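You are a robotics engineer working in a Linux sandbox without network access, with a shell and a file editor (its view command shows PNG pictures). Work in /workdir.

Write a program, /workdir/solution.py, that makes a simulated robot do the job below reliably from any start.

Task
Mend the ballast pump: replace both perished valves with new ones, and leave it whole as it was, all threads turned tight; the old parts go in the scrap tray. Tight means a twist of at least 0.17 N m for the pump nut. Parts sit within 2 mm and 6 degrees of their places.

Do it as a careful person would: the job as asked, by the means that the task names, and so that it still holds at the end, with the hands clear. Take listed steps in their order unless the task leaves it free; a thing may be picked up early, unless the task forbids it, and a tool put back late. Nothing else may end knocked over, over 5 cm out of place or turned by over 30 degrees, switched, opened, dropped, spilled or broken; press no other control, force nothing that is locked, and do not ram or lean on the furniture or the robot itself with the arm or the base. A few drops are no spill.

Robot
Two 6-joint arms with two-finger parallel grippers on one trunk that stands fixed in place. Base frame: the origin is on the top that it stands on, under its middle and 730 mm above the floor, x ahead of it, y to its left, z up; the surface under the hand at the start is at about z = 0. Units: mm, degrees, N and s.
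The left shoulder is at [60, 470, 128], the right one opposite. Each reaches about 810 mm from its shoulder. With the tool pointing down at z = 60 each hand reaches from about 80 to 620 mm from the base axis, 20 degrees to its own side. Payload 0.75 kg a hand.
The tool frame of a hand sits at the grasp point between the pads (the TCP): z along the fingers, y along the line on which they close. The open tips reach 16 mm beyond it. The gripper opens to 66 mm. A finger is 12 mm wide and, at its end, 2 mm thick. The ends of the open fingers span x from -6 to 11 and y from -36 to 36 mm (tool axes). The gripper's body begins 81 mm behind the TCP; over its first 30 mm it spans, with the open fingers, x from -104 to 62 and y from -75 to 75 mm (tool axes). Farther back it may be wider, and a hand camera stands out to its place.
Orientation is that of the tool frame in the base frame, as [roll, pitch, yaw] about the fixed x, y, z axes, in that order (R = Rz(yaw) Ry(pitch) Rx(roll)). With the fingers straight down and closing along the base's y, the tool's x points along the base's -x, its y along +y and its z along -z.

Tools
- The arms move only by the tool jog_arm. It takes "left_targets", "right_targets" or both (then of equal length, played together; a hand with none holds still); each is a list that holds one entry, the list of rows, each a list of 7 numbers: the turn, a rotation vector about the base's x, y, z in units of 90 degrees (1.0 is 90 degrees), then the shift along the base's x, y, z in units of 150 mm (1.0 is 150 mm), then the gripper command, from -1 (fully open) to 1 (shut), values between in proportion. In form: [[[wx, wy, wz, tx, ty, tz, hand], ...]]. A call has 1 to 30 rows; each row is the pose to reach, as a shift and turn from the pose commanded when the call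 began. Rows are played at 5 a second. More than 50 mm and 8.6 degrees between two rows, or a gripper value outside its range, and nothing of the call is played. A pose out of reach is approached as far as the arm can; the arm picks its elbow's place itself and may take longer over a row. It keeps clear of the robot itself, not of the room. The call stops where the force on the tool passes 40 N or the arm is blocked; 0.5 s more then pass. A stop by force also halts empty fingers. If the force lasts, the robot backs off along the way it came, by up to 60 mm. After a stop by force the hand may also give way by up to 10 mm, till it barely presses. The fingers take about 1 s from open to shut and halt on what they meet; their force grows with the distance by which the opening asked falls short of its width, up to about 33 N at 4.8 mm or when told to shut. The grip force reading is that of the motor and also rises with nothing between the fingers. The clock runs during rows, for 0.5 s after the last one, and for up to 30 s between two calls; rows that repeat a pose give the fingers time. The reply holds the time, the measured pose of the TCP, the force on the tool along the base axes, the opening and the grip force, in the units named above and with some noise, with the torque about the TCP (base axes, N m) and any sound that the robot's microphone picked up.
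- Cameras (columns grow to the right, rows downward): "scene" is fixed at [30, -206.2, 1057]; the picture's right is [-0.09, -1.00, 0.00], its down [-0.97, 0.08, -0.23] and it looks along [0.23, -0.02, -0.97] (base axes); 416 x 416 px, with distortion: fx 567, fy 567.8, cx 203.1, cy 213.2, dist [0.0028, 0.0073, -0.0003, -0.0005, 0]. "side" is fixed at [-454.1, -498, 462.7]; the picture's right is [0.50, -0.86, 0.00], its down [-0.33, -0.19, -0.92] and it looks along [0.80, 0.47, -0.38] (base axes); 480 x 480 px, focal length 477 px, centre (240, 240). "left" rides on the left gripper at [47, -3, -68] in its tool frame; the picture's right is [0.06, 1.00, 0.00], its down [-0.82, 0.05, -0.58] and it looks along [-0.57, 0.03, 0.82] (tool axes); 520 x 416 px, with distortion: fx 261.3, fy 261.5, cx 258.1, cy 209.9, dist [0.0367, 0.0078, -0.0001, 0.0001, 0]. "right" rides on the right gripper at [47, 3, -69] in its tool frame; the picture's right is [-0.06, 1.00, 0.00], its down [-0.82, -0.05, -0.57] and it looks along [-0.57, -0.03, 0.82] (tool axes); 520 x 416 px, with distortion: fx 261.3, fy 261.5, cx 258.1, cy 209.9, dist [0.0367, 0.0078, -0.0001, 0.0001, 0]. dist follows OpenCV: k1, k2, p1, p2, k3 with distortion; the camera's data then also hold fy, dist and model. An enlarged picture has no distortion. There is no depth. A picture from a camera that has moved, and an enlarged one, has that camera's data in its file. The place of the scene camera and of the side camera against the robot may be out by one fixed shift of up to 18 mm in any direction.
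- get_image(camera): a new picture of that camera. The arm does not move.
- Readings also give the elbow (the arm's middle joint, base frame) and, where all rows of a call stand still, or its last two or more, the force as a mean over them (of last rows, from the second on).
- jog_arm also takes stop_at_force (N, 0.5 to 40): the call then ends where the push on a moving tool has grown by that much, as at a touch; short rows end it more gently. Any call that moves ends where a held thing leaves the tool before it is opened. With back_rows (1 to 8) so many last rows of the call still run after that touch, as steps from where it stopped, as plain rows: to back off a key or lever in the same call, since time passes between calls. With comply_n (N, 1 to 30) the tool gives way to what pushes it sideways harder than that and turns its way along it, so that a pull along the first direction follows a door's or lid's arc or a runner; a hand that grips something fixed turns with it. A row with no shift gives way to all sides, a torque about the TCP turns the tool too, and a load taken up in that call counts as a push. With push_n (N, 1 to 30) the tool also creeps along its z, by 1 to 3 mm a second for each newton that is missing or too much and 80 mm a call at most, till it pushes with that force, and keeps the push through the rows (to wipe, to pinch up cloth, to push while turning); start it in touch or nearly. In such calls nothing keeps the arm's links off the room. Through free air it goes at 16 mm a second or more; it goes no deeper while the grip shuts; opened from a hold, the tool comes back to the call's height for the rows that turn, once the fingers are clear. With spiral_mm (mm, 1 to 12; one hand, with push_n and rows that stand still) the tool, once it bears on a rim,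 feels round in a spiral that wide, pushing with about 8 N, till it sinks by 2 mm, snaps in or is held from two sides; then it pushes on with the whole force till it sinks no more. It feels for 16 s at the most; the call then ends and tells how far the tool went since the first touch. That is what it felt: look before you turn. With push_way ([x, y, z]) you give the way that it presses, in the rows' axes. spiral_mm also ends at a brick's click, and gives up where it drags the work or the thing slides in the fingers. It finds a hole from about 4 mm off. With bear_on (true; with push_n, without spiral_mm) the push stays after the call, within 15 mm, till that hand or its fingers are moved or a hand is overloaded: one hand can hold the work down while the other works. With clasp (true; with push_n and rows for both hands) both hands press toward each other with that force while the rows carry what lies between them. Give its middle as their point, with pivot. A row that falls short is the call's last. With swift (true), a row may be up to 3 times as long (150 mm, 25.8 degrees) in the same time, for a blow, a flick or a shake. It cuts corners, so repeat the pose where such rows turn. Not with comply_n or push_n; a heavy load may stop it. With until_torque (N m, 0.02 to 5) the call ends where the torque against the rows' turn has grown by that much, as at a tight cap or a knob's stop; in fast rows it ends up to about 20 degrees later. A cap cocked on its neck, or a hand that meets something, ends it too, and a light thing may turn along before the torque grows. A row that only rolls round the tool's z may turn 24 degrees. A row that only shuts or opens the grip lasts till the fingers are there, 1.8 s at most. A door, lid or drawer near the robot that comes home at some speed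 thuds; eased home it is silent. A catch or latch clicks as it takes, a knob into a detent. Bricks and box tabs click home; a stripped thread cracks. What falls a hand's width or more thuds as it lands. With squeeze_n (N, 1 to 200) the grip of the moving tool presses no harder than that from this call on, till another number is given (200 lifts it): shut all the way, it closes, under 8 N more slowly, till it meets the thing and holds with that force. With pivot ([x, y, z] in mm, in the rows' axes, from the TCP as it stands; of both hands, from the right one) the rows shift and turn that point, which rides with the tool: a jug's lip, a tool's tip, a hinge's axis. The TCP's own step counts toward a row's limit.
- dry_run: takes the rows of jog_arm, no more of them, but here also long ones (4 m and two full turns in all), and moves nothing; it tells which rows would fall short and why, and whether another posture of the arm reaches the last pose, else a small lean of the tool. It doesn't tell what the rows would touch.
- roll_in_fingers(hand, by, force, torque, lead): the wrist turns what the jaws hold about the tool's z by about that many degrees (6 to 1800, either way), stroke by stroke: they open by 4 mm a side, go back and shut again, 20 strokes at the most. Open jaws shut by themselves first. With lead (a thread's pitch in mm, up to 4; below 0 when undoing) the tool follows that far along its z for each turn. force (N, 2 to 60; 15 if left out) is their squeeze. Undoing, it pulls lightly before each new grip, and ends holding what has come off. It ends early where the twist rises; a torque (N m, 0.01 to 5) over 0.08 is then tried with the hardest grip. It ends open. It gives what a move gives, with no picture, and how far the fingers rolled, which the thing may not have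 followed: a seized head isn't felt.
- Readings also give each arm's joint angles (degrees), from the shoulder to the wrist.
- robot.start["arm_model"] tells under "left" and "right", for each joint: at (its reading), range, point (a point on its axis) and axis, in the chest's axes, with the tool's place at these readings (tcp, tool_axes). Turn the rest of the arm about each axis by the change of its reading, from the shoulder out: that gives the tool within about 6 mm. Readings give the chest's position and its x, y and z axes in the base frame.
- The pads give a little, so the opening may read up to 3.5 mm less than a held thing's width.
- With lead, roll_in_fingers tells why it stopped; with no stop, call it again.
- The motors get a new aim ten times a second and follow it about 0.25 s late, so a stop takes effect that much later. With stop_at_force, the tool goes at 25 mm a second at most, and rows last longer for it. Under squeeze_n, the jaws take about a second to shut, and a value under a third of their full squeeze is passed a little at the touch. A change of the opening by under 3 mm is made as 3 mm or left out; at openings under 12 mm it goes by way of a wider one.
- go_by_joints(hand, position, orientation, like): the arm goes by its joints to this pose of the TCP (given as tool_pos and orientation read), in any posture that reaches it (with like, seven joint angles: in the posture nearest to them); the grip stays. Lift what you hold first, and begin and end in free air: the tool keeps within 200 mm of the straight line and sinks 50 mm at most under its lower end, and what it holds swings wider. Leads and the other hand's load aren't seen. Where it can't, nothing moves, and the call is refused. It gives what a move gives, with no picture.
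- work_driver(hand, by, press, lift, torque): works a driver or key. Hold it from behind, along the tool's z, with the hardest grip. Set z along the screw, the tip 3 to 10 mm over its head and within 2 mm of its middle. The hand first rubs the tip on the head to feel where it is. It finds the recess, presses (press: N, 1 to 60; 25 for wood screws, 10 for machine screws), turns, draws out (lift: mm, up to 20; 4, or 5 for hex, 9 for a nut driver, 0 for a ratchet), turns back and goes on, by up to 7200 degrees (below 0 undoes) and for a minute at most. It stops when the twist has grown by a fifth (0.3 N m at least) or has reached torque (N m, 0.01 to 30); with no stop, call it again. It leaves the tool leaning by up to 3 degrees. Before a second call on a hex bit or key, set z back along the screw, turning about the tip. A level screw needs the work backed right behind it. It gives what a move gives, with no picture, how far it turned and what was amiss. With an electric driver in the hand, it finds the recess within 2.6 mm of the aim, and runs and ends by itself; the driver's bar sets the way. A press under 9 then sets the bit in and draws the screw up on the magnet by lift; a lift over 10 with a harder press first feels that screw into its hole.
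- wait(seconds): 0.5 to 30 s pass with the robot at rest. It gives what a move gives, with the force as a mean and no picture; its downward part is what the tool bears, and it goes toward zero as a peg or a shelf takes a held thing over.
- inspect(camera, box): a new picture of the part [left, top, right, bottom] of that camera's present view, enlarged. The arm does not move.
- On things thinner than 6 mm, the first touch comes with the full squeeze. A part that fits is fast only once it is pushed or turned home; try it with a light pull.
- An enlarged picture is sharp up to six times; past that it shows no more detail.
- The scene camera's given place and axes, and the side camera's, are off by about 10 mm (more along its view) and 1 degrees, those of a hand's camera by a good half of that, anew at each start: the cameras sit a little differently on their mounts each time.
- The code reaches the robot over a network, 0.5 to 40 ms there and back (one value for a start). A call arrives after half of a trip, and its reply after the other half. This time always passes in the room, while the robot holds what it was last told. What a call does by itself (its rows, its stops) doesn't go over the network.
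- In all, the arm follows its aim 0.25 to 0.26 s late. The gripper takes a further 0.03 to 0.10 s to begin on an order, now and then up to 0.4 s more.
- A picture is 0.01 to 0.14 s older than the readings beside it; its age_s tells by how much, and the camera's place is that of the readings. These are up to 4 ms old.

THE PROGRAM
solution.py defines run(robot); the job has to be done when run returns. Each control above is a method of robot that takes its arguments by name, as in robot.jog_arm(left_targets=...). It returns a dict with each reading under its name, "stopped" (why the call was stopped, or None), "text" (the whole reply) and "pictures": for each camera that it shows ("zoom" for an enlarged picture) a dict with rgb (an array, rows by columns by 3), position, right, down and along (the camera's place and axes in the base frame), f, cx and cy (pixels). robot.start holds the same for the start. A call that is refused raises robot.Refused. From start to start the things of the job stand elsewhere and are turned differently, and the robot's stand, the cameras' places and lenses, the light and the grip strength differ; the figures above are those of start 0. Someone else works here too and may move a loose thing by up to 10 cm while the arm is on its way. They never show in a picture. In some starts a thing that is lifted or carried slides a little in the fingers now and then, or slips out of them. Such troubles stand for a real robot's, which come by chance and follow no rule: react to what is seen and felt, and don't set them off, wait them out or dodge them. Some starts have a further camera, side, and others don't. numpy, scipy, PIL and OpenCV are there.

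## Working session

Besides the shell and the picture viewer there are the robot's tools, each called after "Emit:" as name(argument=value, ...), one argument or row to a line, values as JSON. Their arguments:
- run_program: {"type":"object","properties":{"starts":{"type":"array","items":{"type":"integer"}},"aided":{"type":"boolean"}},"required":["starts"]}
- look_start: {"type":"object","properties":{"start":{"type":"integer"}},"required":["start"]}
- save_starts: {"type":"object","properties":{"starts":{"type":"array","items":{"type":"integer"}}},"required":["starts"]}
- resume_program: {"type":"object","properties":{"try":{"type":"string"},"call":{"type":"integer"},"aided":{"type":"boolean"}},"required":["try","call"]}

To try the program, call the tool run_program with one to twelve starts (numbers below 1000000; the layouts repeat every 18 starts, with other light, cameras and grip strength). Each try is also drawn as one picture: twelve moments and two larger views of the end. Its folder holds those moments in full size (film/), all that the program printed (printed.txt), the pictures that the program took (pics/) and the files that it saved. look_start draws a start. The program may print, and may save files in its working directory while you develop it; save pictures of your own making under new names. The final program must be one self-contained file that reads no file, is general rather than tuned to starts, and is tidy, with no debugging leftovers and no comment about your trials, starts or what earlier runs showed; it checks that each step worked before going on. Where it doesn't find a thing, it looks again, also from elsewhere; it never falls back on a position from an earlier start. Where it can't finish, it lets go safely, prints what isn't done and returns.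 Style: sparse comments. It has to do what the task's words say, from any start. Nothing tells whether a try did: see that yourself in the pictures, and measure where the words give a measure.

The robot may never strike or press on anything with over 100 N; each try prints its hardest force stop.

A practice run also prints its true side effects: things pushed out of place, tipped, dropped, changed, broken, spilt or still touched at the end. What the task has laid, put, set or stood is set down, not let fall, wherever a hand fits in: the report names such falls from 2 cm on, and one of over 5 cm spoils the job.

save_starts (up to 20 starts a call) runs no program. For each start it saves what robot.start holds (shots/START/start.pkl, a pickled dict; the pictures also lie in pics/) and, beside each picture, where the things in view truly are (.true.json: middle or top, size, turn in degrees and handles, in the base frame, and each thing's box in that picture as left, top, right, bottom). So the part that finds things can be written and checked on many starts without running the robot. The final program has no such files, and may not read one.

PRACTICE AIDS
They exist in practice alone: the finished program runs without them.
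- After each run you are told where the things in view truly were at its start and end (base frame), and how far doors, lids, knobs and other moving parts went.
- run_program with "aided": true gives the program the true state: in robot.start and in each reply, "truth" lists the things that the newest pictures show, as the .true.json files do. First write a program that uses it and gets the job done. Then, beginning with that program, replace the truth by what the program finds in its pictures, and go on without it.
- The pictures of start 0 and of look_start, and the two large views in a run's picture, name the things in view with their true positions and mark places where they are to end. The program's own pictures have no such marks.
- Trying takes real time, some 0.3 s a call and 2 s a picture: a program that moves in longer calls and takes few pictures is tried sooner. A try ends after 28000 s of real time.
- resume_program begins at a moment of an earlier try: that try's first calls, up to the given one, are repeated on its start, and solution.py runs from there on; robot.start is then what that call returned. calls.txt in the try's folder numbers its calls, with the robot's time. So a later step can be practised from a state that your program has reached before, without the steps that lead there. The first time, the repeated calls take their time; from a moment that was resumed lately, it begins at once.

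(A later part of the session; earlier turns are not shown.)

```bash
cd /workdir && cat src/f_job.py
```

```text
# ---------------------------------------------------------------- the job

TRAVEL = 155.0
SLANT = -120 * DEG
HEADINGS = 180 * DEG, 270 * DEG
STROKE = 160 * DEG
LEAD, THREAD = 0.89, 7.0
SNUG, TIGHT, WRIST_FRICTION = 0.15, 0.17, 0.05
ATTEMPTS = 8
PECKS = [(0, 0), (0, 0), *[(r * np.sin(k * np.pi / 3), r * np.cos(k * np.pi / 3)) for r in (0.9, 1.8) for k in range(6)]]
LEANS = [pose(turn=np.array(turn) * DEG) for turn in ((0, 0, 0), (18, 0, 0), (-18, 0, 0), (0, 25, 0), (0, -25, 0))]

# How far a thing may be from where it is thought to be, along and about its axes
ON_BENCH = spread((8, 8, 0.7), (0.3, 0.3, 10))
ASKEW = spread((8, 8, 6), (10, 10, 10))
SEEN = spread(1.5, (1.5, 1.5, 3))
ON_PUMP = spread((3, 3, 1.5), (0.25, 0.25, 1))
ON_STUDS = spread((1.5, 1.5, 4), (3, 3, 1.5))
SLID = spread((4, 0.3, 4), (0.3, 6, 0.3))
SLID_ROUND = spread((1, 0.3, 4), (0.3, 1.5, 0.3))
GRIPPED = spread((0.7, 0.2, 0.7), (0.2, 0.4, 0.2))


class Job:
    def __init__(self, robot):
        self.robot, self.arm = robot, Arm(robot, "right")
        self.eye, self.bench = Eye(robot, self.arm), Bench()
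        self.pump, self.attempt = np.eye(4), 0
        self.nuts = [Part("nut", NUT, flat(0, y, 90), 8, pad=0) for y in STUDS]
        self.stack = [Part("valve plate", PLATE, flat(0, 0, 45), 8),
                      Part("pump head", HEAD, flat(0, 0, 59), 10),
                      Part("clamp bar", BAR, flat(0, 0, 81), 7)]
        self.old, self.new = ([Part(name, valve(paint), flat(0, y, 38), 13.5, BODY_TOP) for y in SOCKETS]
                              for name, paint in (("perished valve", "brown"), ("new valve", "orange")))
        self.tray = Part("scrap tray", TRAY)
        self.parts = [*self.old, *self.stack, *self.nuts, *self.new, self.tray]
        for part in (*self.new, self.tray):
            part.on = None

    def steps(self):
        yield "find the pump, the new valves and the tray", self.survey, ()
        for part in (*self.nuts, *self.stack[::-1]):
            yield f"take off the {part.name}", self.park, (part,)
        for part in self.old:
            yield f"scrap a {part.name}", self.scrap, (part,)
        for part in self.new:
            yield f"fit a {part.name}", self.fit_valve, (part,)
        for part, step in zip(self.stack, (self.cover_valves, self.put_back, self.put_back)):
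            yield f"put back the {part.name}", step, (part,)
        for part in self.nuts:
            yield "screw on a nut", self.screw_on, (part,)
        for part in self.nuts:
            yield "tighten a nut", self.tighten, (part,)

    def persist(self, step, parts):
        """Do a step; after a mishap, find out how things stand and take it up from there."""
        troubles = []
        while len(troubles) < ATTEMPTS and sum(isinstance(trouble, Lost) for trouble in troubles) < 2:
            self.attempt = len(troubles)
            try:
                if troubles:
                    self.recover(parts, regrip=len(troubles) % 2 == 0)
                return step(*parts)
            except (Trouble, self.robot.Refused) as trouble:
                print("Mishap:", trouble)
                troubles.append(trouble)
        raise Lost(troubles[-1]) if isinstance(troubles[-1], Lost) else Trouble(troubles[-1])

    # What is where

    def where(self, part):
        frames = {"bench": np.eye(4), "pump": self.pump, "tray": self.tray.at, "hand": self.arm.pose}
        return frames[part.on] @ part.at

    def all_on(self, place):
        return [part for part in self.parts if part.on == place]

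    def assembly(self):
        return PUMP + [solid for part in self.all_on("pump") for solid in moved(part.shape, part.at)]

    def placed(self, parts):
        return [solid for part in parts if part.on for solid in moved(part.shape, self.where(part))]

    def solids(self, *but):
        return ROBOT + moved(PUMP, self.pump) + self.placed(part for part in self.parts if part not in but)

    # Moving about

    def go(self, *targets, **options):
        stopped = self.arm.move(*targets, **options)
        if stopped:
            raise Trouble(f"the arm was stopped: {stopped}")

    def rise(self, height=TRAVEL):
        here = self.arm.pose
        if here[2, 3] < height - 3:
            self.go(self.arm.attainable(shifted(here, z=height - here[2, 3])), step=12, hold=1)

    def clear_heights(self, poses, least):
        """For each tool pose, the height from least up at which the hand and its load clear everything."""
        load = self.all_on("hand")
        points = np.vstack([hull(self.arm.width), *[carry(part.at, part.footprint(0)) for part in load]])
        points = np.array([carry(T, points) - (0, 0, T[2, 3]) for T in poses])
        tops = self.bench.sample(self.bench.relief(self.solids(*load)), points)
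        return np.clip((tops + 12 - points[..., 2]).max(1), least, 240)

    def travel(self, target):
        """Go to target over the top of things; a load is carried slowly and low."""
        arm = self.arm
        least, step = (0, 15) if self.all_on("hand") else (TRAVEL, 30)
        end = arm.attainable(shifted(target, z=max(least - target[2, 3], 0)))
        way = [arm.pose, *(arm.chain(q)[0] for q in arm.line(end, step))]
        heights = maximum_filter1d(self.clear_heights(way, least), 3)
        self.rise(heights[0])
        way = [shifted(T, z=height - T[2, 3]) for T, height in zip(way[1:], heights[1:])]
        self.go(*map(arm.attainable, way), step=1.2 * step)
        if np.linalg.norm(gap(way[-1], target)[:3]) > 3:
            self.go(arm.attainable(target), step=15)

    def hover(self, target):
        if np.linalg.norm(gap(self.arm.pose, target)[:3]) > 15:
            self.travel(target)
        self.arm.settle(target, 1.5)

    def lower(self, target, heights, push=11.0):
        """Go down through these heights over target till something bears; the height reached."""
        for height in heights:
            if self.arm.move(shifted(target, z=height), step=4, free=False) or self.arm.force[2] > push:
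                break
        return self.arm.pose[2, 3] - target[2, 3]

    # The first look round

    def survey(self):
        arm, eye = self.arm, self.eye
        if not self.attempt and self.robot.start["left_tool_pos"][1] < 330:
            Arm(self.robot, "left").move(downward(300, 450, 300, np.pi))
        scene = Picture(self.robot.get_image(camera="scene")["pictures"]["scene"])
        scene.mat = mat_tint([scene])
        pictures = list(self.overview(HEADINGS[self.attempt % 2]))
        eye.mat = mat_tint(pictures)
        eye.mount = fit_mount(pictures, arm.width, eye.mount)
        views = [self.find_pump([scene, *map(eye.register, pictures)])]
        for x, y, z, heading in ((0, 0, 215, 150), (0, 0, 215, 200), (0, 20, 190, 270), (0, 0, 190, 315)):
            self.pump = eye.calibrate(views, self.pump)
            target = self.pump @ downward(x, y, z, heading * DEG)
            if arm.reaches(target):
                self.go(target)
                pictures.append(eye.look())
                views += self.pump_views(pictures[-1:], spread(10, 3), 12)
        if len(views) < 3:
            raise Trouble("the pump is not seen clearly")
        self.pump = eye.calibrate(views, self.pump)
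        views += self.pump_views(map(eye.register, pictures[:-3]), spread(3, 1), 8)
        self.pump = eye.calibrate(views, self.pump)
        pictures = list(map(eye.register, pictures))
        missing = [part for part in (self.tray, *self.new) if not self.spot_in(part, pictures)]
        for picture in pictures:
            self.bench.note(picture, self.solids(), clear_only=True)
        for part in missing:
            self.hunt(part)

    def overview(self, heading):
        self.rise(250)
        for x, y in ((370, -290), (260, -290), (140, -290), (20, -210), (140, -70), (260, -70), (370, -70)):
            target = downward(x, y, 250, heading)
            if self.arm.reaches(target):
                self.go(target)
                yield self.eye.look()

    def find_pump(self, pictures):
        """Look from above at each likely place till the pump fits there."""
        shape, turns = self.assembly(), [flat(0, 0, 0, yaw * DEG) for yaw in range(0, 360, 8)]
        for picture in pictures:
            for _, rough in best_first(sightings(picture, shape, turns))[:2]:
                x, y = rough[:2, 3]
                if not self.arm.reaches(downward(x - 10, y, 280, np.pi)):
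                    continue
                self.go(downward(x - 10, y, 280, np.pi))
                close = self.eye.look()
                guesses = best_first(likeness(close, shape, shifted(turn, x, y), reach=70) for turn in turns)[:10]
                fits = [Fit(close, shape, likeness(close, shape, T, reach=14)[1], spread(20, 5), reach=14)
                        for _, T in guesses]
                self.pump = max(fits, key=lambda fit: fit.share * fit.count).pose
                for view in self.pump_views([close], spread(20, 5), 8, 0.68):
                    return view
        raise Trouble("the pump is not found")

    def pump_views(self, pictures, slack, reach, share=0.6):
        fits = [(picture, Fit(picture, self.assembly(), self.pump, slack, reach=reach)) for picture in pictures]
        return [(picture.q, inverse(picture.camera) @ fit.pose) for picture, fit in fits
                if fit.share > share and fit.count > 80]

    # Keeping track

    def see_pump(self):
        """Correct the pump's place for the arm's present posture."""
        picture = self.eye.look()
        loose = self.placed(part for part in self.parts if part.on != "pump")
        fit = Fit(picture, self.assembly(), level(self.pump), ON_PUMP, loose)
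        if fit.share < 0.45 or fit.count < 30:
            raise Trouble("the pump does not look as it should")
        self.pump = fit.pose
        return picture

    def measure(self, part, picture, guess, slack=ON_BENCH, share=0.5):
        """The merit, 0 if the part is not seen there, and the pose of its best fit near guess."""
        others = self.solids(part)
        fit = Fit(picture, part.shape, guess, slack, others)
        alike = likeness(picture, part.shape, fit.pose, others)[0]
        return (fit.share > share and fit.count >= 10 and alike > 0.1) * alike * fit.share * fit.count, fit.pose

    def sighted(self, part, picture):
        yaws = [0] if part.round else sorted(range(-180, 180, 10), key=abs)
        before = yaw_of(self.where(part)) if part.on else 0.0
        rests = [flat(0, 0, 0, before + yaw * DEG) for yaw in yaws]
        return [found for found in sightings(picture, part.shape, rests, self.solids(part)) if found[0] > 0.1]

    def was_bare(self, T):
        return self.bench.sample(self.bench.edge, T[:3, 3]) > -6

    def spot_in(self, part, pictures, merit=0.0):
        """Look for the part on the bench in these pictures; a find has to beat merit."""
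        found = [(score, level(T), picture) for picture in pictures for score, T in self.sighted(part, picture)
                 if T[2, 3] < 10]
        fits = [self.measure(part, picture, T, share=0.5 if self.was_bare(T) else 0.75)
                for _, T, picture in best_first(found)[:6]]
        T = best_first([(merit, None), *fits])[0][1]
        if T is not None:
            part.on, part.at = "bench", level(T)
        return T is not None

    def locate(self, part):
        """Measure a part on the bench from here; whether it still lay about where it was."""
        picture, before = self.eye.look(), part.at
        if lies_flat(before):
            merit, T = self.measure(part, picture, level(before), share=0.35 if part.round else 0.5)
            T = level(T, T[2, 3])
        else:
            merit, T = self.measure(part, picture, before, 2 * SEEN)
        if merit:
            part.at = T
        if not (merit and part.round or self.spot_in(part, [picture], 1.25 * merit) or merit):
            self.look_again(part)
            return False
        self.bench.note(picture, self.solids(), clear_only=True)
        turn = wrap(yaw_of(part.at) - yaw_of(before))
        if part.round:
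            part.at, turn = part.at @ flat(0, 0, 0, -turn), 0.0
        return apart(before, part.at) < 15 and abs(turn) < 20 * DEG

    def look_again(self, part):
        """Find a part that has been moved: from higher up at first, then all over the bench."""
        above = downward(*part.at[:2, 3], 240, yaw_of(self.arm.pose))
        for back in (40, 130, -50):
            self.travel(self.arm.attainable(above @ pose((back, 0, 0))))
            if self.spot_in(part, [self.eye.look()]):
                return
        self.hunt(part)

    def refresh(self, part):
        if part.on != "pump":
            return self.locate(part)
        self.see_pump()
        return True

    def holds(self, part):
        return self.arm.loaded and -4 < self.arm.width - part.width < 3

    def check_hold(self, part):
        """Measure how the part sits between the pads; a small change is likelier than a slide."""
        if not self.arm.loaded:
            raise Trouble(f"the {part.name} is not in the hand")
        picture, others, pads = self.eye.look(), self.solids(part), self.arm.pose @ part.pads
        held = inverse(part.pads) @ part.gripped
        shape = moved(part.shape, held)
        fit = Fit(picture, shape, pads, SLID_ROUND if part.round else SLID, others, 14)
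        if fit.share < 0.4 or fit.count < 6:
            return False
        slid = (abs(six(inverse(pads) @ fit.pose)) > spread(2.5, 2)).any()
        if not slid:
            fit = Fit(picture, shape, pads, GRIPPED, others, 8)
        part.at = inverse(self.arm.pose) @ fit.pose @ held
        if slid:
            part.gripped = part.at
        return True

    # Taking

    def best_grasp(self, part):
        """The grasp with the most room for the hand; an upright one in the middle if it will do."""
        T, others, options = self.where(part), self.solids(part), []
        if part.on == "pump":
            return part.grasp(ACROSS if self.arm.reaches(T @ part.grasp(ACROSS)) else -ACROSS)
        headings = np.arange(0, 360, 15) * DEG if part.round else (ACROSS, -ACROSS)
        alongs = [0] if part.round else part.size[1] * np.array([0, -0.2, 0.2, -0.38, 0.38])
        for heading, lean, along in lattice(headings, np.arange(-36, 37, 12) * DEG, alongs):
            tool = T @ part.grasp(heading, lean, along)
            lift = max(0.0, -carry(tool, hull(part.opening + 2))[:, 2].min())
            tool = shifted(tool, z=lift)
            points = carry(tool, hull(part.opening + 2))
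            room = self.bench.clearance(points, others).min()
            awkward = abs(wrap(yaw_of(tool) - SLANT if part.round else heading - ACROSS))
            cost = 1.5 * awkward + 20 * abs(lean) + 10 * tilt_of(tool) + abs(along) / 4 + lift
            if room > -6 and lift < 6 and distance(moved(part.shape, T), points).min() > 2:
                options.append((min(room, 12, 3 * room) - cost, tool))
< truncated lines 309-441 >
...while not part.upright:
            self.tip(part)

    def scrap(self, part):
        tray = self.tray
        if part.on == "tray":
            return
        self.take(part)
        for _ in range(4):
            places = carry(level(tray.at, 4), lattice((-20, 20), (-8, 0, 8), [0]))
            T = self.plan_spot(part, places, self.solids(part, tray) + moved(TRAY[1:], tray.at), [], part.footprint())
            self.travel(shifted(self.turned(part, T), z=70))
            before = tray.at
            if self.locate(tray):
                self.set_down(part, level(tray.at @ inverse(before) @ T, 4))
                part.on, part.at = "tray", inverse(tray.at) @ part.at
                if not self.measure(part, self.eye.look(), self.where(part))[0]:
                    raise Trouble(f"the {part.name} is not seen in the tray")
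                return
        raise Trouble("the tray does not stay in its place")

    # The pump

    def mount(self, part, home=0.0):
        """Thread the part over its studs or into its socket, down to home mm over its seat."""
        arm, depth = self.arm, part.depth
        if not part.upright or part.on == "bench" and not lies_flat(part.at):
            self.park(part)
        self.take(part)
        if tilt_of(part.at) > 15 * DEG or abs((inverse(part.at) @ part.pads)[1, 3]) > 12:
            self.park(part)
            self.take(part)
        self.pump = (self.old[self.new.index(part)] if part in self.new else part).frame

        def tool(x=0.0, y=0.0):
            seat = self.pump @ shifted(part.seat, x, y)
            if part.round:
                return self.turned(part, seat, SLANT if part in self.nuts else ACROSS)
            return seat @ inverse(part.at)

        heights = [depth, *np.arange(depth - 3, home + 2, -5), *(home + np.array([1, -1, -3, -5]))]
        self.travel(shifted(tool(), z=depth + 22))
        for x, y in PECKS:
            arm.settle(shifted(tool(x, y), z=depth + 12), 1.5)
            if not self.check_hold(part):
                raise Trouble(f"the {part.name} is not seen in the hand")
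            arm.settle(shifted(tool(x, y), z=depth + 4), 0.4, 8)
            reached = self.lower(tool(x, y), heights)
            if reached < home + min(4, 0.6 * (depth - home)):
                break
        else:
            raise Trouble(f"the {part.name} does not go on")
        if part in self.nuts and reached < home - 3.5:
            part.lay("upside down")
            raise Trouble("the nut slides over the thread: it is upside down")
        self.let_go(part, "pump", shifted(part.seat, z=home))
        if not self.seated(part, self.see_pump()):
            raise Trouble(f"the {part.name} does not sit right")

    def seated(self, part, picture):
        """Whether the part is seen in its place; it can't lie deeper, so a fit that says so is given leeway."""
        slack = ON_STUDS * (1, 1, 0.2 if part in self.new else 1, 1, 1, 1)
        merit, T = self.measure(part, picture, self.where(part), slack, 0.4 if part.round else 0.5)
        off = gap(self.where(part), T)
        leeway = np.clip(-off[2], 0, 4)
        return merit > 0 and (abs(off) < spread(np.array([2.5, 2.5, 3]) + leeway, 8 if part.round else 3)).all()

    def put_back(self, part):
        if part.on != "pump" or part.at[2, 3] > part.seat[2, 3]:
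            self.mount(part)

    def cover_valves(self, plate):
        """Put back the valve plate; if it may have fallen on the valves, check them first."""
        if self.attempt and plate.on != "hand":
            if plate.on == "pump" or not lies_flat(plate.at):
                self.park(plate)
            for part in self.new:
                self.persist(self.fit_valve, (part,))
        self.put_back(plate)

    def fit_valve(self, part):
        """Seat the valve and turn it till its bill lies along the pump."""
        arm = self.arm
        self.put_back(part)
        for _ in range(8):
            turn = self.bill_turn(part)
            if abs(turn) < 3 * DEG:
                return
            turn = np.clip(turn, -40 * DEG, 40 * DEG)
            self.descend(self.where(part) @ downward(0, 0, part.grip + 11, ACROSS + turn / 2))
            self.close_on(part)
            arm.roll(arm.q[5] + turn, 8 * DEG)
            self.let_go(part, "pump", part.seat)
        raise Trouble("a valve does not turn into line")

    def bill_turn(self, part):
        self.arm.opening = part.opening
        self.hover(shifted(self.where(part) @ part.grasp(ACROSS), z=30))
        picture = self.see_pump()
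        if not self.seated(part, picture):
            raise Trouble("a new valve is not seen in its socket")
        close = self.eye.enlarge(picture, carry(self.where(part), [0, 0, 16]), 110)
        fit = Fit(close, part.shape, self.where(part), spread((2, 2, 0.5), (0.5, 0.5, 0.01)), self.solids(part), 20)
        return ridge_turn(close, fit.pose)

    # The nuts

    def nut_grasp(self, nut):
        """The grasp for the wrist's present turn, with the fingertips well over the clamp bar."""
        lift = max(3.5 - (nut.at - nut.seat)[2, 3], 0)
        return shifted(nut.grasp(yaw_of(inverse(self.where(nut)) @ self.arm.pose)), z=lift)

    def reach_nut(self, nut, start):
        self.arm.opening = nut.opening
        self.hover(shifted(self.where(nut) @ nut.grasp(SLANT), z=28))
        self.see_pump()
        self.arm.roll(start)
        self.descend(self.where(nut) @ self.nut_grasp(nut))

    def regrip(self, nut, start):
        """Take a new grip of the nut with the wrist at start."""
        arm = self.arm
        if arm.opening == 0:
            arm.grip(nut.opening)
            arm.settle(shifted(self.where(nut) @ self.nut_grasp(nut), z=4), 1.2, 2)
            if arm.roll(start, until_torque=0.3):
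                raise Trouble("the open fingers met something")
        arm.settle(self.where(nut) @ self.nut_grasp(nut), 0.7, 3)
        self.close_on(nut)

    def stroke(self, nut, start):
        """Turn the nut from one end of the wrist's range to the other."""
        self.regrip(nut, start)
        if self.arm.roll(-start) or not self.holds(nut):
            raise Trouble("the nut does not turn")
        nut.at = shifted(nut.at, z=LEAD * np.sign(start))

    def unscrew(self, nut):
        self.reach_nut(nut, STROKE)
        for stroke in range(20):
            self.stroke(nut, STROKE)
            if nut.at[2, 3] > nut.seat[2, 3] + THREAD + 0.5 and stroke > 1:
                break
        nut.at = shifted(nut.seat, z=THREAD)
        return self.nut_grasp(nut)

    def wind(self, nut, twist):
        """Screw the nut down step by step till the wrist reads this twist or the fingers slip; the twist reached."""
        arm = self.arm
        for _ in range(10):
            self.regrip(nut, -STROKE)
            twists, gripped = [0.0] * 3, arm.pose
            while arm.aim[5] < STROKE:
                step = 2 if max(twists[-2:]) > 2.2 * WRIST_FRICTION else 9
                arm.jog([arm.aim + np.r_[np.zeros(5), step * DEG]] * 3)
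                twists.append(arm.twist)
                means = np.convolve(twists, np.ones(3) / 3, "valid")
                if means[-1] >= twist or (means > SNUG).sum() > 40 or apart(arm.pose, gripped) > 4 or not self.holds(nut):
                    self.let_go(nut, "pump", nut.seat)
                    return means.max()
            nut.at = shifted(nut.at, z=max(-LEAD, (nut.seat - nut.at)[2, 3]))
        raise Trouble("the nut does not come down")

    def screw_on(self, nut):
        fresh = nut.on != "pump"
        if fresh:
            self.mount(nut, THREAD)
        self.reach_nut(nut, -STROKE)
        while fresh and (nut.at - nut.seat)[2, 3] > LEAD + 1.2:
            self.stroke(nut, -STROKE)
        if self.wind(nut, SNUG) < SNUG:
            raise Trouble("the fingers slip on the nut")

    def tighten(self, nut):
        """Turn the nut till the wrist reads a safe margin over the twist asked for."""
        if nut.on != "pump":
            self.screw_on(nut)
        self.reach_nut(nut, -STROKE)
        if self.wind(nut, TIGHT * 1.6 + WRIST_FRICTION) < TIGHT * 1.25 + WRIST_FRICTION:
            raise Trouble("the nut is not tight")
        if not self.seated(nut, self.see_pump()):
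            raise Trouble("the nut is tight but not down")

    # Mishaps

    def recover(self, parts, regrip):
        """Draw back, and find out where the part in work now is."""
        for part in parts:
            if part.on == "hand" and self.arm.loaded:
                self.rise(self.clear_heights([self.arm.pose], 0)[0])
                if not regrip:
                    return
                self.park(part)
            if part.on == "hand":
                part.on, part.at = "bench", level(self.where(part))
            self.arm.grip(part.opening)
            self.rise()
            if not self.examine(part, self.where(part)):
                self.hunt(part)

    def hunt(self, part):
        """Search the whole bench for a part that may lie anywhere and any way up."""
        tried, stance = [], part.stance
        for heading in HEADINGS:
            found = [] if part.seat is None else [(0.5, self.pump @ part.seat)]
            for picture in self.overview(heading):
                for way in part.stances:
                    part.lay(way)
                    found += [(score + 0.3 * self.was_bare(T), T) for score, T in self.sighted(part, picture)]
                part.lay(stance)
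            for _ in range(4):
                found = [(score, T) for score, T in best_first(found) if all(apart(T, old) > 30 for old in tried)]
                tried += [T for _, T in found[:1]]
                if found and self.examine(part, tried[-1]):
                    return
        raise Lost(f"the {part.name} is not found")

    def look_round(self, part, place):
        """Pictures of a place from several sides, enlarged for a small part."""
        arm, pictures = self.arm, []
        if not self.all_on("hand"):
            arm.opening = OPEN
        for heading in np.array([165, 240, 315, 30, 90]) * DEG:
            target = downward(*place[:2, 3], 0, heading) @ pose((45, 0, 0))
            try:
                target = arm.attainable(shifted(target, z=self.clear_heights([target], TRAVEL)[0]))
            except Trouble:
                continue
            self.travel(target)
            picture = self.eye.look()
            pictures.append(self.eye.enlarge(picture, carry(place, [0, 0, 10]), 210) if part.form[0].round else picture)
            if len(pictures) == 4:
                break
        return pictures

    def guesses(self, part, pictures, place):
        """Poses worth trying near a place, each with its slack and the odds that it is given."""
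        if part.upright and part.seat is not None and apart(place, self.pump @ part.seat) < 60:
            for height in np.arange(0, part.depth + 1, 7):
                yield self.pump @ shifted(part.seat, z=height), ON_STUDS, 1.2
            for x in (-14, 14) * (part.form is BAR):
                yield self.pump @ shifted(part.seat, x), ASKEW, 1.0
        found = [(score, T) for picture in pictures for score, T in self.sighted(part, picture) if apart(T, place) < 70]
        for _, T in best_first(found)[:2]:
            yield T, ON_BENCH, 1.15
            if not (part.upright or part.round):
                yield T @ flat(0, 0, 0, np.pi), ON_BENCH, 1.1
            middle = pose(part.shape[0].at[:3, 3])
            for lean in LEANS:
                yield shifted(T @ middle @ lean @ inverse(middle), z=8), ASKEW, 1.0

    def examine(self, part, place):
        """Find how the part lies near a place, from several pictures; whether it is there."""
        pictures, before, results = self.look_round(part, place), part.stance, []
        for stance in [before if way == "upright" and before == "upside down" else way for way in part.stances]:
            part.lay(stance)
            for guess, slack, odds in self.guesses(part, pictures, place):
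                _, T = best_first(self.measure(part, picture, guess, slack) for picture in pictures)[0]
                fits = [self.measure(part, picture, T, np.minimum(slack, SEEN), 0.55) for picture in pictures]
                steps = [gap(T, found) for merit, found in fits if merit]
                if len(steps) >= 2:
                    results.append((odds * sum(merit for merit, _ in fits), stance, nudged(T, np.median(steps, 0))))
        part.lay(best_first(results)[0][1] if results else before)
        if results:
            self.enter(part, best_first(results)[0][2])
        return bool(results)

    def enter(self, part, T):
        """Note that the part was found at T."""
        part.on, part.at = "bench", level(T) if lies_flat(T) else T
        if part in self.old and T[2, 3] < 15 and (abs(inverse(self.tray.at) @ T)[:2, 3] < (48, 36)).all():
            part.on, part.at = "tray", inverse(self.tray.at) @ T
        elif part.seat is not None and part.upright:
            off = six(inverse(self.pump @ part.seat) @ T)
            if np.hypot(*off[:2]) < 4.5 and -6 < off[2] < part.depth + 3 and (part.round or abs(off[5]) < 5 * DEG):
                raised = off[2] > (2.5 if part.round or tilt_of(T) > 5 * DEG else 10)
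                part.on, part.at = "pump", shifted(part.seat, z=off[2] * raised)

    def tip(self, part):
        """Turn a fallen part a quarter turn toward upright."""
        grasp, release, rest = part.tipping()
        self.take(part, grasp)
        T = level(self.where(part))
        self.go(shifted(T @ grasp, z=20), shifted(T @ release, z=20), step=6)
        self.arm.settle(shifted(T @ release, z=14), 1.5)
        self.lower(T @ release, (8, 4, 1, -2, -4, -6, -8, -10), push=8)
        self.let_go(part, "bench", T @ rest)
        stance = "on its side" if part.stance == "upside down" else "upright"
        part.lay(stance)
        if not (self.examine(part, part.at) and part.stance == stance and apart(part.at, T @ rest) < 25):
            raise Trouble(f"the {part.name} does not stand up")

    def withdraw(self):
        """Put down what the hand may still hold, and take the hand clear."""
        for part in self.all_on("hand"):
            try:
                self.park(part)
            except (Trouble, self.robot.Refused):
                here = self.arm.pose
                self.lower(shifted(here, z=-here[2, 3]), np.arange(here[2, 3], 12, -4), push=8)
        if self.arm.opening == 0:
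            self.arm.grip(self.arm.width + 12)
        self.rise(260)


def run(robot):
    job = Job(robot)
    steps = list(job.steps())
    for k, (_, step, parts) in enumerate(steps):
        try:
            job.persist(step, parts)
        except Trouble as trouble:
            print(f"Stopped: {trouble}. Not done:", "; ".join(text for text, _, _ in steps[k:]))
            break
    try:
        job.withdraw()
    except (Trouble, robot.Refused) as trouble:
        print(f"The hand could not be taken clear: {trouble}")
```

```bash
cd /workdir && sed -n 305,445p src/f_job.py
```

```text
            awkward = abs(wrap(yaw_of(tool) - SLANT if part.round else heading - ACROSS))
            cost = 1.5 * awkward + 20 * abs(lean) + 10 * tilt_of(tool) + abs(along) / 4 + lift
            if room > -6 and lift < 6 and distance(moved(part.shape, T), points).min() > 2:
                options.append((min(room, 12, 3 * room) - cost, tool))
        for margin in (12 * DEG, 5 * DEG):
            for _, tool in best_first(options):
                if self.arm.reaches(shifted(tool, z=30), margin):
                    return inverse(T) @ tool
        raise Trouble(f"the hand finds no room at the {part.name}")

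    def reach_for(self, part, wanted=None):
        """Bring the open fingers round the part; the grasp chosen."""
        for _ in range(5 if wanted is None else 1):
            grasp = self.best_grasp(part) if wanted is None else wanted
            self.arm.opening = part.opening
            self.travel(shifted(self.where(part) @ grasp, z=75))
            if self.refresh(part):
                self.arm.settle(shifted(self.where(part) @ grasp, z=30), 1.0)
                if self.refresh(part):
                    self.descend(self.where(part) @ grasp)
                    return grasp
        raise Trouble(f"the {part.name} does not stay in its place")

    def descend(self, tool):
        arm = self.arm
        arm.settle(shifted(tool, z=18), 1.0)
        self.lower(tool, (12, 6, 0.5))
        if arm.force[2] < 11:
            arm.settle(tool, 0.7)
        if arm.pose[2, 3] > tool[2, 3] + (3.5 if arm.force[2] > 6 else 5):
            raise Trouble("the fingers met something")

    def close_on(self, part):
        self.arm.grip(0)
        if not self.holds(part):
            raise Trouble(f"the fingers missed the {part.name}")

    def take(self, part, grasp=None):
        arm = self.arm
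        if part.on == "hand":
            return
        if part in self.nuts and part.on == "pump":
            grasp = self.unscrew(part)
        else:
            grasp = self.reach_for(part, grasp)
            self.close_on(part)
        T, clear = self.where(part), 10.0
        if part.on == "pump":
            part.frame, clear = self.pump, clear + part.entry - part.at[2, 3]
        part.on, part.at = "hand", inverse(grasp)
        part.at[::2, 3] = (inverse(arm.pose) @ T)[::2, 3]
        part.gripped = part.at
        for height in np.arange(10, clear + 10, 10):
            self.go(shifted(T @ inverse(part.at), z=min(height, clear + 2)), step=4, free=False)
            if arm.force[2] < -16:
                arm.grip(part.opening)
            if not arm.loaded:
                raise Trouble(f"the {part.name} does not come along")

    # Putting down

    def plan_spot(self, part, places, known, tools, area):
        """The place nearest the pump that has room for the area and for the hand in each of these poses."""
        yaws = np.arange(-180, 180, 30) * DEG
        if part.on == "hand":
            tools = [self.turned(part, np.eye(4)), *tools]
        points = np.vstack([area, *[carry(tool, hull(part.opening + 2)) for tool in tools]])
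        room = self.bench.room_for(points + (0, 0, places[0, 2]), yaws, places * (1, 1, 0), known)
        cost = np.linalg.norm(places - self.pump[:3, 3], axis=1) / 25 + abs(wrap(yaws + 30 * DEG))[:, None]
        score = np.where(room > 3, np.minimum(room, 20) - cost, -np.inf)
        for k in np.argsort(-score, None)[:400]:
            turn, place = np.unravel_index(k, score.shape)
            T = flat(*places[place], yaws[turn])
            if score[turn, place] > -np.inf and all(self.arm.reaches(shifted(T @ tool, z=45), 15 * DEG) for tool in tools):
                return T
        raise Trouble(f"there is no room for the {part.name}")

    def plan_parking(self, parts):
        """Share out the bare mat, the big parts first, and keep the new valves within reach."""
        known = self.solids(*[part for part in parts if part.on != "pump"])
        known += [rod("mat", *part.at[:2, 3], 24, (0, 24)) for part in self.new if part.on == "bench" and part not in parts]
        places = lattice(np.arange(-36, 430, 12), np.arange(-400, 30, 12), [0])
        for part in sorted(parts, key=lambda part: -len(part.footprint()) - 1000 * (not part.upright)):
            tools, area = [part.grasp(ACROSS)], part.footprint()
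            if not part.upright:
                *tools, rest = part.tipping()
                area = np.vstack([carry(rest @ flat(x, 0), area) for x in (-14, 0, 14)] + [area])
            part.spot = self.plan_spot(part, places, known, tools, area)
            reach = part.opening / 2 + 6
            known += moved([*part.shape, block("mat", (-reach, reach), (-8, 8), (0, 20))], part.spot)

    def choose_spot(self, part):
        """Settle on a place for the part that is seen to be bare."""
        waiting = [other for other in (*self.nuts, *self.stack) if other.on == "pump" and other is not part]
        for _ in range(5):
            if part.spot is None:
                self.plan_parking([part, *waiting] if self.old[0].on == "pump" else [part])
            self.travel(shifted(part.spot @ part.grasp(ACROSS), z=150))
            self.bench.note(self.eye.look(), self.solids())
            if self.bench.clearance(carry(part.spot, part.footprint()), self.solids(part)).min() > 2:
                return
            part.spot = None
        raise Trouble(f"there is no room for the {part.name}")

    def turned(self, part, T, heading=ACROSS):
        """The tool's pose with the held part at T, turned about the vertical to suit the hand."""
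        grasp = inverse(part.at)
        turn = heading - yaw_of(grasp)
        return T @ flat(0, 0, 0, turn if part.round else (turn - wrap(turn, np.pi)) * part.upright) @ grasp

    def set_down(self, part, T):
        self.travel(shifted(self.turned(part, T), z=35))
        doubt = 4 if self.check_hold(part) else 12
        tool = self.turned(part, T)
        self.arm.settle(shifted(tool, z=28), 1.5)
        if self.lower(tool, (20, 12, 6, 2, 0, -2, -4, -6, -8), push=8) > doubt:
            raise Trouble(f"the {part.name} does not come down")
        self.let_go(part, "bench", level(self.where(part), T[2, 3]))

    def let_go(self, part, on, at):
        self.arm.grip(part.opening)
        part.on, part.at = on, at
        self.go(self.arm.pose @ pose((0, 0, -30)), step=6)

    def park(self, part):
        """Bring the part to a bare place on the mat, and stand it up there if it has fallen over."""
        self.choose_spot(part)
        spot, stance = part.spot, part.stance
        self.take(part)
        if part.stance != stance:
            raise Trouble(f"the {part.name} has fallen over")
        part.spot = None
        self.set_down(part, spot)
        if part.round and not part.upright:
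            part.at = flat(*part.at[:3, 3], yaw_of(spot))
        self.locate(part)
        while not part.upright:
            self.tip(part)

    def scrap(self, part):
        tray = self.tray
```

```bash
cd /workdir && cat src/c_solids.py src/e_room.py
```

```text
# ---------------------------------------------------------------- solids

class Solid:
    """A box, or a cylinder along its own z, that is painted in one colour."""

    def __init__(self, paint, half, at, round_=False, traced=True):
        self.paint, self.half, self.at, self.round, self.traced = paint, half, at, round_, traced

    def depth(self, eye, rays):
        """How far along each ray the solid begins."""
        eye, rays = carry(inverse(self.at), eye), rays @ self.at[:3, :3]
        rays = np.where(abs(rays) < 1e-9, 1e-9, rays)
        a, b = (-self.half - eye) / rays, (self.half - eye) / rays
        near, far = np.minimum(a, b), np.maximum(a, b)
        if self.round:
            qa = (rays[:, :2] ** 2).sum(1)
            qb = rays[:, :2] @ eye[:2]
            disc = qb ** 2 - qa * (eye[:2] @ eye[:2] - self.half[0] ** 2)
            root = np.sqrt(np.maximum(disc, 0))
            enter = np.where(disc > 0, np.maximum(near[:, 2], (-qb - root) / qa), np.inf)
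            leave = np.minimum(far[:, 2], (-qb + root) / qa)
        else:
            enter, leave = near.max(1), far.min(1)
        return np.where((enter <= leave) & (enter > 0), enter, np.inf)

    def distance(self, points):
        """Signed distance of points from the surface."""
        points = carry(inverse(self.at), points)
        beyond = abs(points) - self.half
        if self.round:
            beyond = np.stack([np.hypot(points[..., 0], points[..., 1]) - self.half[0], beyond[..., 2]], -1)
        return np.linalg.norm(np.maximum(beyond, 0), axis=-1) + np.minimum(beyond.max(-1), 0)

    def outline(self, eye, step):
        """Points, tangents and outward normals of the outline seen from eye."""
        eye = carry(inverse(self.at), eye)
        points, tangents = self.rims(eye, step) if self.round else self.edges(eye, step)
        normals = unit(np.cross(tangents, points - eye))
        normals *= np.sign((normals * points).sum(1))[:, None]
        return carry(self.at, points), tangents @ self.at[:3, :3].T, normals @ self.at[:3, :3].T

    def edges(self, eye, step):
        """The level edges of a box, short of its rounded corners."""
        points, tangents = [np.zeros((0, 3))], [np.zeros((0, 3))]
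        for k in (0, 1):
            reach = self.half[k] - 3
            n = int(min(2 * reach / step, 40))
            for side, end in ((1, 1), (1, -1), (-1, 1), (-1, -1)):
                if n > 0 and (side * eye[1 - k] > self.half[1 - k]) != (end * eye[2] > self.half[2]):
                    p = np.tile(self.half * (side, side, end), (n, 1))
                    p[:, k] = ((np.arange(n) + 0.5) * 2 / n - 1) * reach
                    points.append(p)
                    tangents.append(np.tile(np.eye(3)[k], (n, 1)))
        return np.vstack(points), np.vstack(tangents)

    def rims(self, eye, step):
        radius, _, height = self.half
        n = int(np.clip(2 * np.pi * radius / step, 16, 48))
        angle = np.arange(n) * 2 * np.pi / n
        out = np.c_[np.cos(angle), np.sin(angle), np.zeros(n)]
        points, tangents = [], []
        for end in (1, -1):
            keep = (out @ eye > radius) != (end * eye[2] > height)
            points.append(out[keep] * radius + (0, 0, end * height))
            tangents.append(np.cross([0, 0, 1], out[keep]))
        off = np.hypot(*eye[:2])
        n = int(min(2 * height * off / np.linalg.norm(eye) / step, 20))
        if n and off > radius:
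            z = ((np.arange(n) + 0.5) * 2 / n - 1) * height
            for side in (1, -1):
                a = np.arctan2(eye[1], eye[0]) + side * np.arccos(radius / off)
                points.append(np.c_[np.full(n, np.cos(a) * radius), np.full(n, np.sin(a) * radius), z])
                tangents.append(np.tile([0.0, 0, 1], (n, 1)))
        return np.vstack(points), np.vstack(tangents)


def block(paint, x, y, z, at=np.eye(4), **more):
    low, high = np.array([x, y, z], float).T
    return Solid(paint, (high - low) / 2, at @ pose((high + low) / 2), **more)


def rod(paint, x, y, radius, z, **more):
    return block(paint, (x - radius, x + radius), (y - radius, y + radius), z, round_=True, **more)


def moved(shape, T):
    return [Solid(s.paint, s.half, T @ s.at, s.round, s.traced) for s in shape]


def cast(solids, eye, rays):
    """Index of the solid that each ray meets first (-1: none)."""
    depths = [solid.depth(eye, rays.reshape(-1, 3)) for solid in solids]
    return (np.argmin([np.full(rays[..., 0].size, 1e9), *depths], 0) - 1).reshape(rays.shape[:-1])


def distance(solids, points):
    return np.min([solid.distance(points) for solid in solids], 0)


def grown(shape, by):
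    return [Solid(s.paint, s.half + by, s.at, s.round) for s in shape]


def corners(shape):
    return np.vstack([carry(solid.at, lattice(*[(-h, h) for h in solid.half])) for solid in shape])


def top_of(solid):
    return solid.at[2, 3] + abs(solid.at[2, :3]) @ solid.half


# Log brightness, log red/green and log blue/green, each against the mat's.
PAINTS = {
    "mat": (0, 0, 0), "wood": (-0.17, 0.33, -0.14), "black": (-1.0, 0.18, 0.1), "hole": (-1.9, 0.15, 0.1),
    "green": (-0.73, -0.58, -0.2), "white": (0.21, 0.18, 0.1), "steel": (0, 0.15, 0.15),
    "brass": (-0.2, 0.26, -0.22), "orange": (-0.5, 0.92, -0.5), "red": (-0.44, 0.9, 0.07),
    "brown": (-1.0, 0.41, -0.04),
}

ALONG_X = pose(turn=(0, np.pi / 2, 0))
STUDS, SOCKETS = (-45.0, 45.0), (-17.0, 17.0)
STUD_TOP, BODY_TOP = 101.0, 45.0


def holes(places, radius, z):
    return [rod("hole", 0, y, radius, (z - 0.05, z + 0.05)) for y in places]


def valve(paint):
    return [rod(paint, 0, 0, 7.9, (0, 15.6)), block(paint, (-2, 2), (-3.2, 3.2), (15.6, 23), traced=False)]


# The pump's frame lies on the bench between the studs, with x toward the motor.
PUMP = [block("wood", (-34.3, 81.2), (-65.7, 65.7), (0, 8.8)),
        block("black", (-22.5, 22.5), (-55.5, 55.5), (8.8, 42), traced=False),
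        block("black", (-23, 23), (-56, 56), (42, BODY_TOP)),
        rod("steel", 0, 0, 16, (20, 72), at=pose((0, 0, 26)) @ ALONG_X, traced=False),
        *[rod("steel", 0, y, 3, (BODY_TOP, STUD_TOP), traced=False) for y in STUDS]]
PLATE = [block("green", (-21, 21), (-55, 55), (0, 14)), *holes(SOCKETS, 5, 14), *holes(STUDS, 3.5, 14),
         *holes(SOCKETS, 8.5, 0)]
HEAD = [block("white", (-21, 21), (-55, 55), (0, 22)), *holes(STUDS, 3.5, 22), *holes(SOCKETS, 6, 0),
        *[rod("brass", 0, y, 4, (-39, -21), at=pose((0, 0, 11)) @ ALONG_X, traced=False) for y in SOCKETS]]
BAR = [block("steel", (-10, 10), (-55, 55), (0, 9))]
NUT = [rod("brass", 0, 0, 12, (1.2, 12.2))]
TRAY = [block("red", (-55, 55), (-42.5, 42.5), (0, 4)),
        *[block("red", (x - 3, x + 3), (-42.5, 42.5), (4, 22)) for x in (-52, 52)],
        *[block("red", (-55, 55), (y - 3, y + 3), (4, 22)) for y in (-39.5, 39.5)]]
ROBOT = [rod("black", 0, 0, 55, (0, 60)), rod("black", 0, 0, 42, (0, 220)),
         rod("black", 60, -470, 130, (0, 25)), rod("black", 60, -470, 90, (0, 260))]


class Eye:
    """The hand camera; its pictures are placed by the arm's joint angles."""

    def __init__(self, robot, arm):
        self.robot, self.arm = robot, arm
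        self.mount = inverse(arm.pose) @ Picture(robot.start["pictures"][arm.side]).camera
        self.mat = np.zeros(3)

    def look(self, box=None):
        side = self.arm.side
        if box is None:
            picture = Picture(self.robot.get_image(camera=side)["pictures"][side])
        else:
            picture = Picture(self.robot.inspect(camera=side, box=box)["pictures"]["zoom"])
        picture.q, picture.width = self.arm.q, self.arm.width
        return self.register(picture)

    def enlarge(self, picture, point, width):
        """A new, enlarged picture of so many columns of the present one round a point."""
        half = picture.size * width / picture.size[0] / 2
        middle = np.clip(picture.pixels(point), half, picture.size - half)
        return self.look(np.r_[middle - half, middle + half].astype(int).tolist())

    def register(self, picture):
        picture.camera = self.arm.chain(picture.q + self.arm.offsets)[0] @ self.mount
        picture.wedges, picture.mat = finger_wedges(self.mount, picture.width), self.mat
        return picture

    def calibrate(self, views, guess):
        """Find the joints' offsets, and the pose of a thing on the bench, from views of that thing.

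        A view holds the joint angles and the thing's pose in the camera's axes."""
        def misses(x):
            rows = [x[:6] / (np.array([1, 0.5, 0.5, 2, 2, 3]) * DEG)]
            for q, seen in views:
                found = self.arm.chain(q + x[:6])[0] @ self.mount @ seen
                noise = spread(0.6, 0.15) * max(1, np.linalg.norm(seen[:3, 3]) / 280) ** 2
                rows.append(six(inverse(found) @ flat(x[6], x[7], 0, x[8])) / noise)
            return np.concatenate(rows)

        x = np.r_[self.arm.offsets, guess[:2, 3], yaw_of(guess)]
        for turn in range(8):
            miss, slope = linearised(misses, x)
            weight = 1 / np.sqrt(1 + (miss / 3) ** 2 * (turn > 1))
            x = x - np.linalg.lstsq(slope * weight[:, None], miss * weight, rcond=None)[0]
        self.arm.offsets = x[:6]
        return flat(x[6], x[7], 0, x[8])


# ---------------------------------------------------------------- the bench

class Bench:
    """A map of the bare mat. Elsewhere stands something unknown, the taller the wider it is."""

    CELL = 4.0

    def __init__(self):
        axes = np.arange(-140, 560, self.CELL), np.arange(-520, 200, self.CELL)
        self.cells = lattice(*axes, [0]).reshape(*map(len, axes), 3)
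        self.bare = np.zeros(self.cells.shape[:2], bool)
        self.edge = np.zeros(self.bare.shape)

    def note(self, picture, known, clear_only=False):
        """Enter what the picture shows beside the known solids."""
        rays, pixels = unit(self.cells - picture.eye), picture.pixels(self.cells)
        seen = picture.clear(pixels, 8) & (rays[..., 2] < -0.6)
        seen[seen] = cast(grown(known, 5), picture.eye, rays[seen]) < 0
        mat = resemblance(picture.tints(pixels), "mat") > 0.12
        self.bare = self.bare | seen & mat if clear_only else np.where(seen, mat, self.bare)
        self.bare |= np.min([distance(known, self.cells + (0, 0, z)) for z in (5, 70)], 0) < 12
        wide = cv2.erode(self.bare.astype(np.uint8), np.ones((5, 5)))
        labels = cv2.connectedComponents(wide, connectivity=4)[1]
        main = labels == np.bincount(labels[labels > 0], minlength=2).argmax()
        bare = self.bare & (cv2.dilate(main.astype(np.uint8), np.ones((7, 7))) > 0)
        taken = cv2.morphologyEx((~bare).astype(np.uint8), cv2.MORPH_OPEN, np.ones((3, 3)))
        outside, inside = (cv2.distanceTransform(mask, cv2.DIST_L2, 5) for mask in (1 - taken, taken))
        self.edge = np.clip(outside - inside, -100, 100) * self.CELL

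    def sample(self, field, points):
        index = np.rint((points[..., :2] - self.cells[0, 0, :2]) / self.CELL).astype(int)
        return field[np.clip(index[..., 0], 0, len(field) - 1), np.clip(index[..., 1], 0, field.shape[1] - 1)]

    def clearance(self, points, known):
        edge = self.sample(self.edge, points)
        unknown = np.maximum(edge, 0.35 * (points[..., 2] - 20 + 2.7 * edge))
        return np.minimum(unknown, distance(known, points))

    def relief(self, known):
        """The height of what may stand on or near each cell."""
        top = 23 + 2.7 * np.maximum(6 - self.edge, 0)
        for solid in known:
            if top_of(solid) > 23:
                near = solid.distance(self.cells + (0, 0, solid.at[2, 3])) < 10
                top[near] = np.maximum(top[near], top_of(solid))
        return top

    def room_for(self, points, yaws, places, known):
        """The least clearance of the points when turned by each yaw and moved to each place."""
        least, levels = np.inf, np.floor(points[:, 2] / 4) * 4
        for z in np.unique(levels):
            field = self.clearance(self.cells + (0, 0, z), known)
            turned = np.array([carry(flat(0, 0, 0, yaw), points[levels == z]) for yaw in yaws])
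            least = np.minimum(least, self.sample(field, turned[:, None] + places[:, None]).min(-1))
        return least


# ---------------------------------------------------------------- the parts

ACROSS = -90 * DEG
STANCES = {"upright": (0, 0, 0), "on edge": (0, 90, 0), "on its side": (-90, 0, 0), "upside down": (180, 0, 0)}


class Part:
    """A loose thing. It is on the "bench", the "pump", the "tray" or in the "hand"; at is its pose there.

    seat is its pose on the pump, grip the height of the pads over its base and entry the height
    of its base where it meets stud or socket."""

    def __init__(self, name, form, seat=None, grip=0.0, entry=STUD_TOP, pad=3.3):
        self.name, self.form, self.seat, self.upright_grip, self.entry = name, form, seat, grip, entry
        self.pads = pose((pad, 0, 11))
        self.stances = ["upright", "on its side" if form[0].round else "on edge"][:1 + (seat is not None)]
        self.on, self.at = "pump", seat
        self.frame = self.gripped = None
        self.lay("upright")

    def lay(self, stance):
        """From now on the part's axes are those in which it rests in this stance."""
        self.stance, self.upright, self.spot = stance, stance == "upright", None
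        turn = pose(turn=np.array(STANCES[stance]) * DEG)
        box = corners(moved(self.form[:1], turn))
        self.size = np.ptp(box, axis=0)
        self.shape, self.grip = self.form, self.upright_grip
        if not self.upright:
            self.shape = moved(self.form, shifted(turn, *(self.size * (0, 0, 0.5) - box.mean(0))))
            self.grip = max(self.size[2] - 10, self.size[2] / 2 + 1)
        self.round = self.form[0].round and stance != "on its side"
        self.width = self.size[0] - 0.8
        self.opening = self.width + (12 if self.round else 16)

    @property
    def depth(self):
        return self.entry - self.seat[2, 3]

    def grasp(self, heading, lean=0.0, along=0.0):
        """The tool's pose on the part, in the part's axes."""
        middle = downward(0, along, self.grip + 5 * abs(np.sin(lean)), heading)
        return middle @ pose(turn=(0, lean, 0)) @ inverse(self.pads)

    def tipping(self):
        """The tool's poses for taking a fallen part and for letting it go past its tipping point,
        and the pose in which the part then comes to rest."""
        if self.form[0].round:
            grasp, turn, rest = self.grasp(ACROSS, 34 * DEG), (78 * DEG, 0, 0), np.eye(4)
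        else:
            grasp, turn, rest = self.grasp(ACROSS), (0, -40 * DEG, 0), flat(-0.9 * self.grip, 0)
        return grasp, nudged(grasp @ self.pads, np.r_[0, 0, 0, turn]) @ inverse(self.pads), rest

    def footprint(self, z=6.0):
        box = corners(self.shape)
        return lattice(*[np.linspace(low, high, int((high - low) / 10) + 2)
                         for low, high in zip(box.min(0)[:2], box.max(0)[:2])], [z])
```

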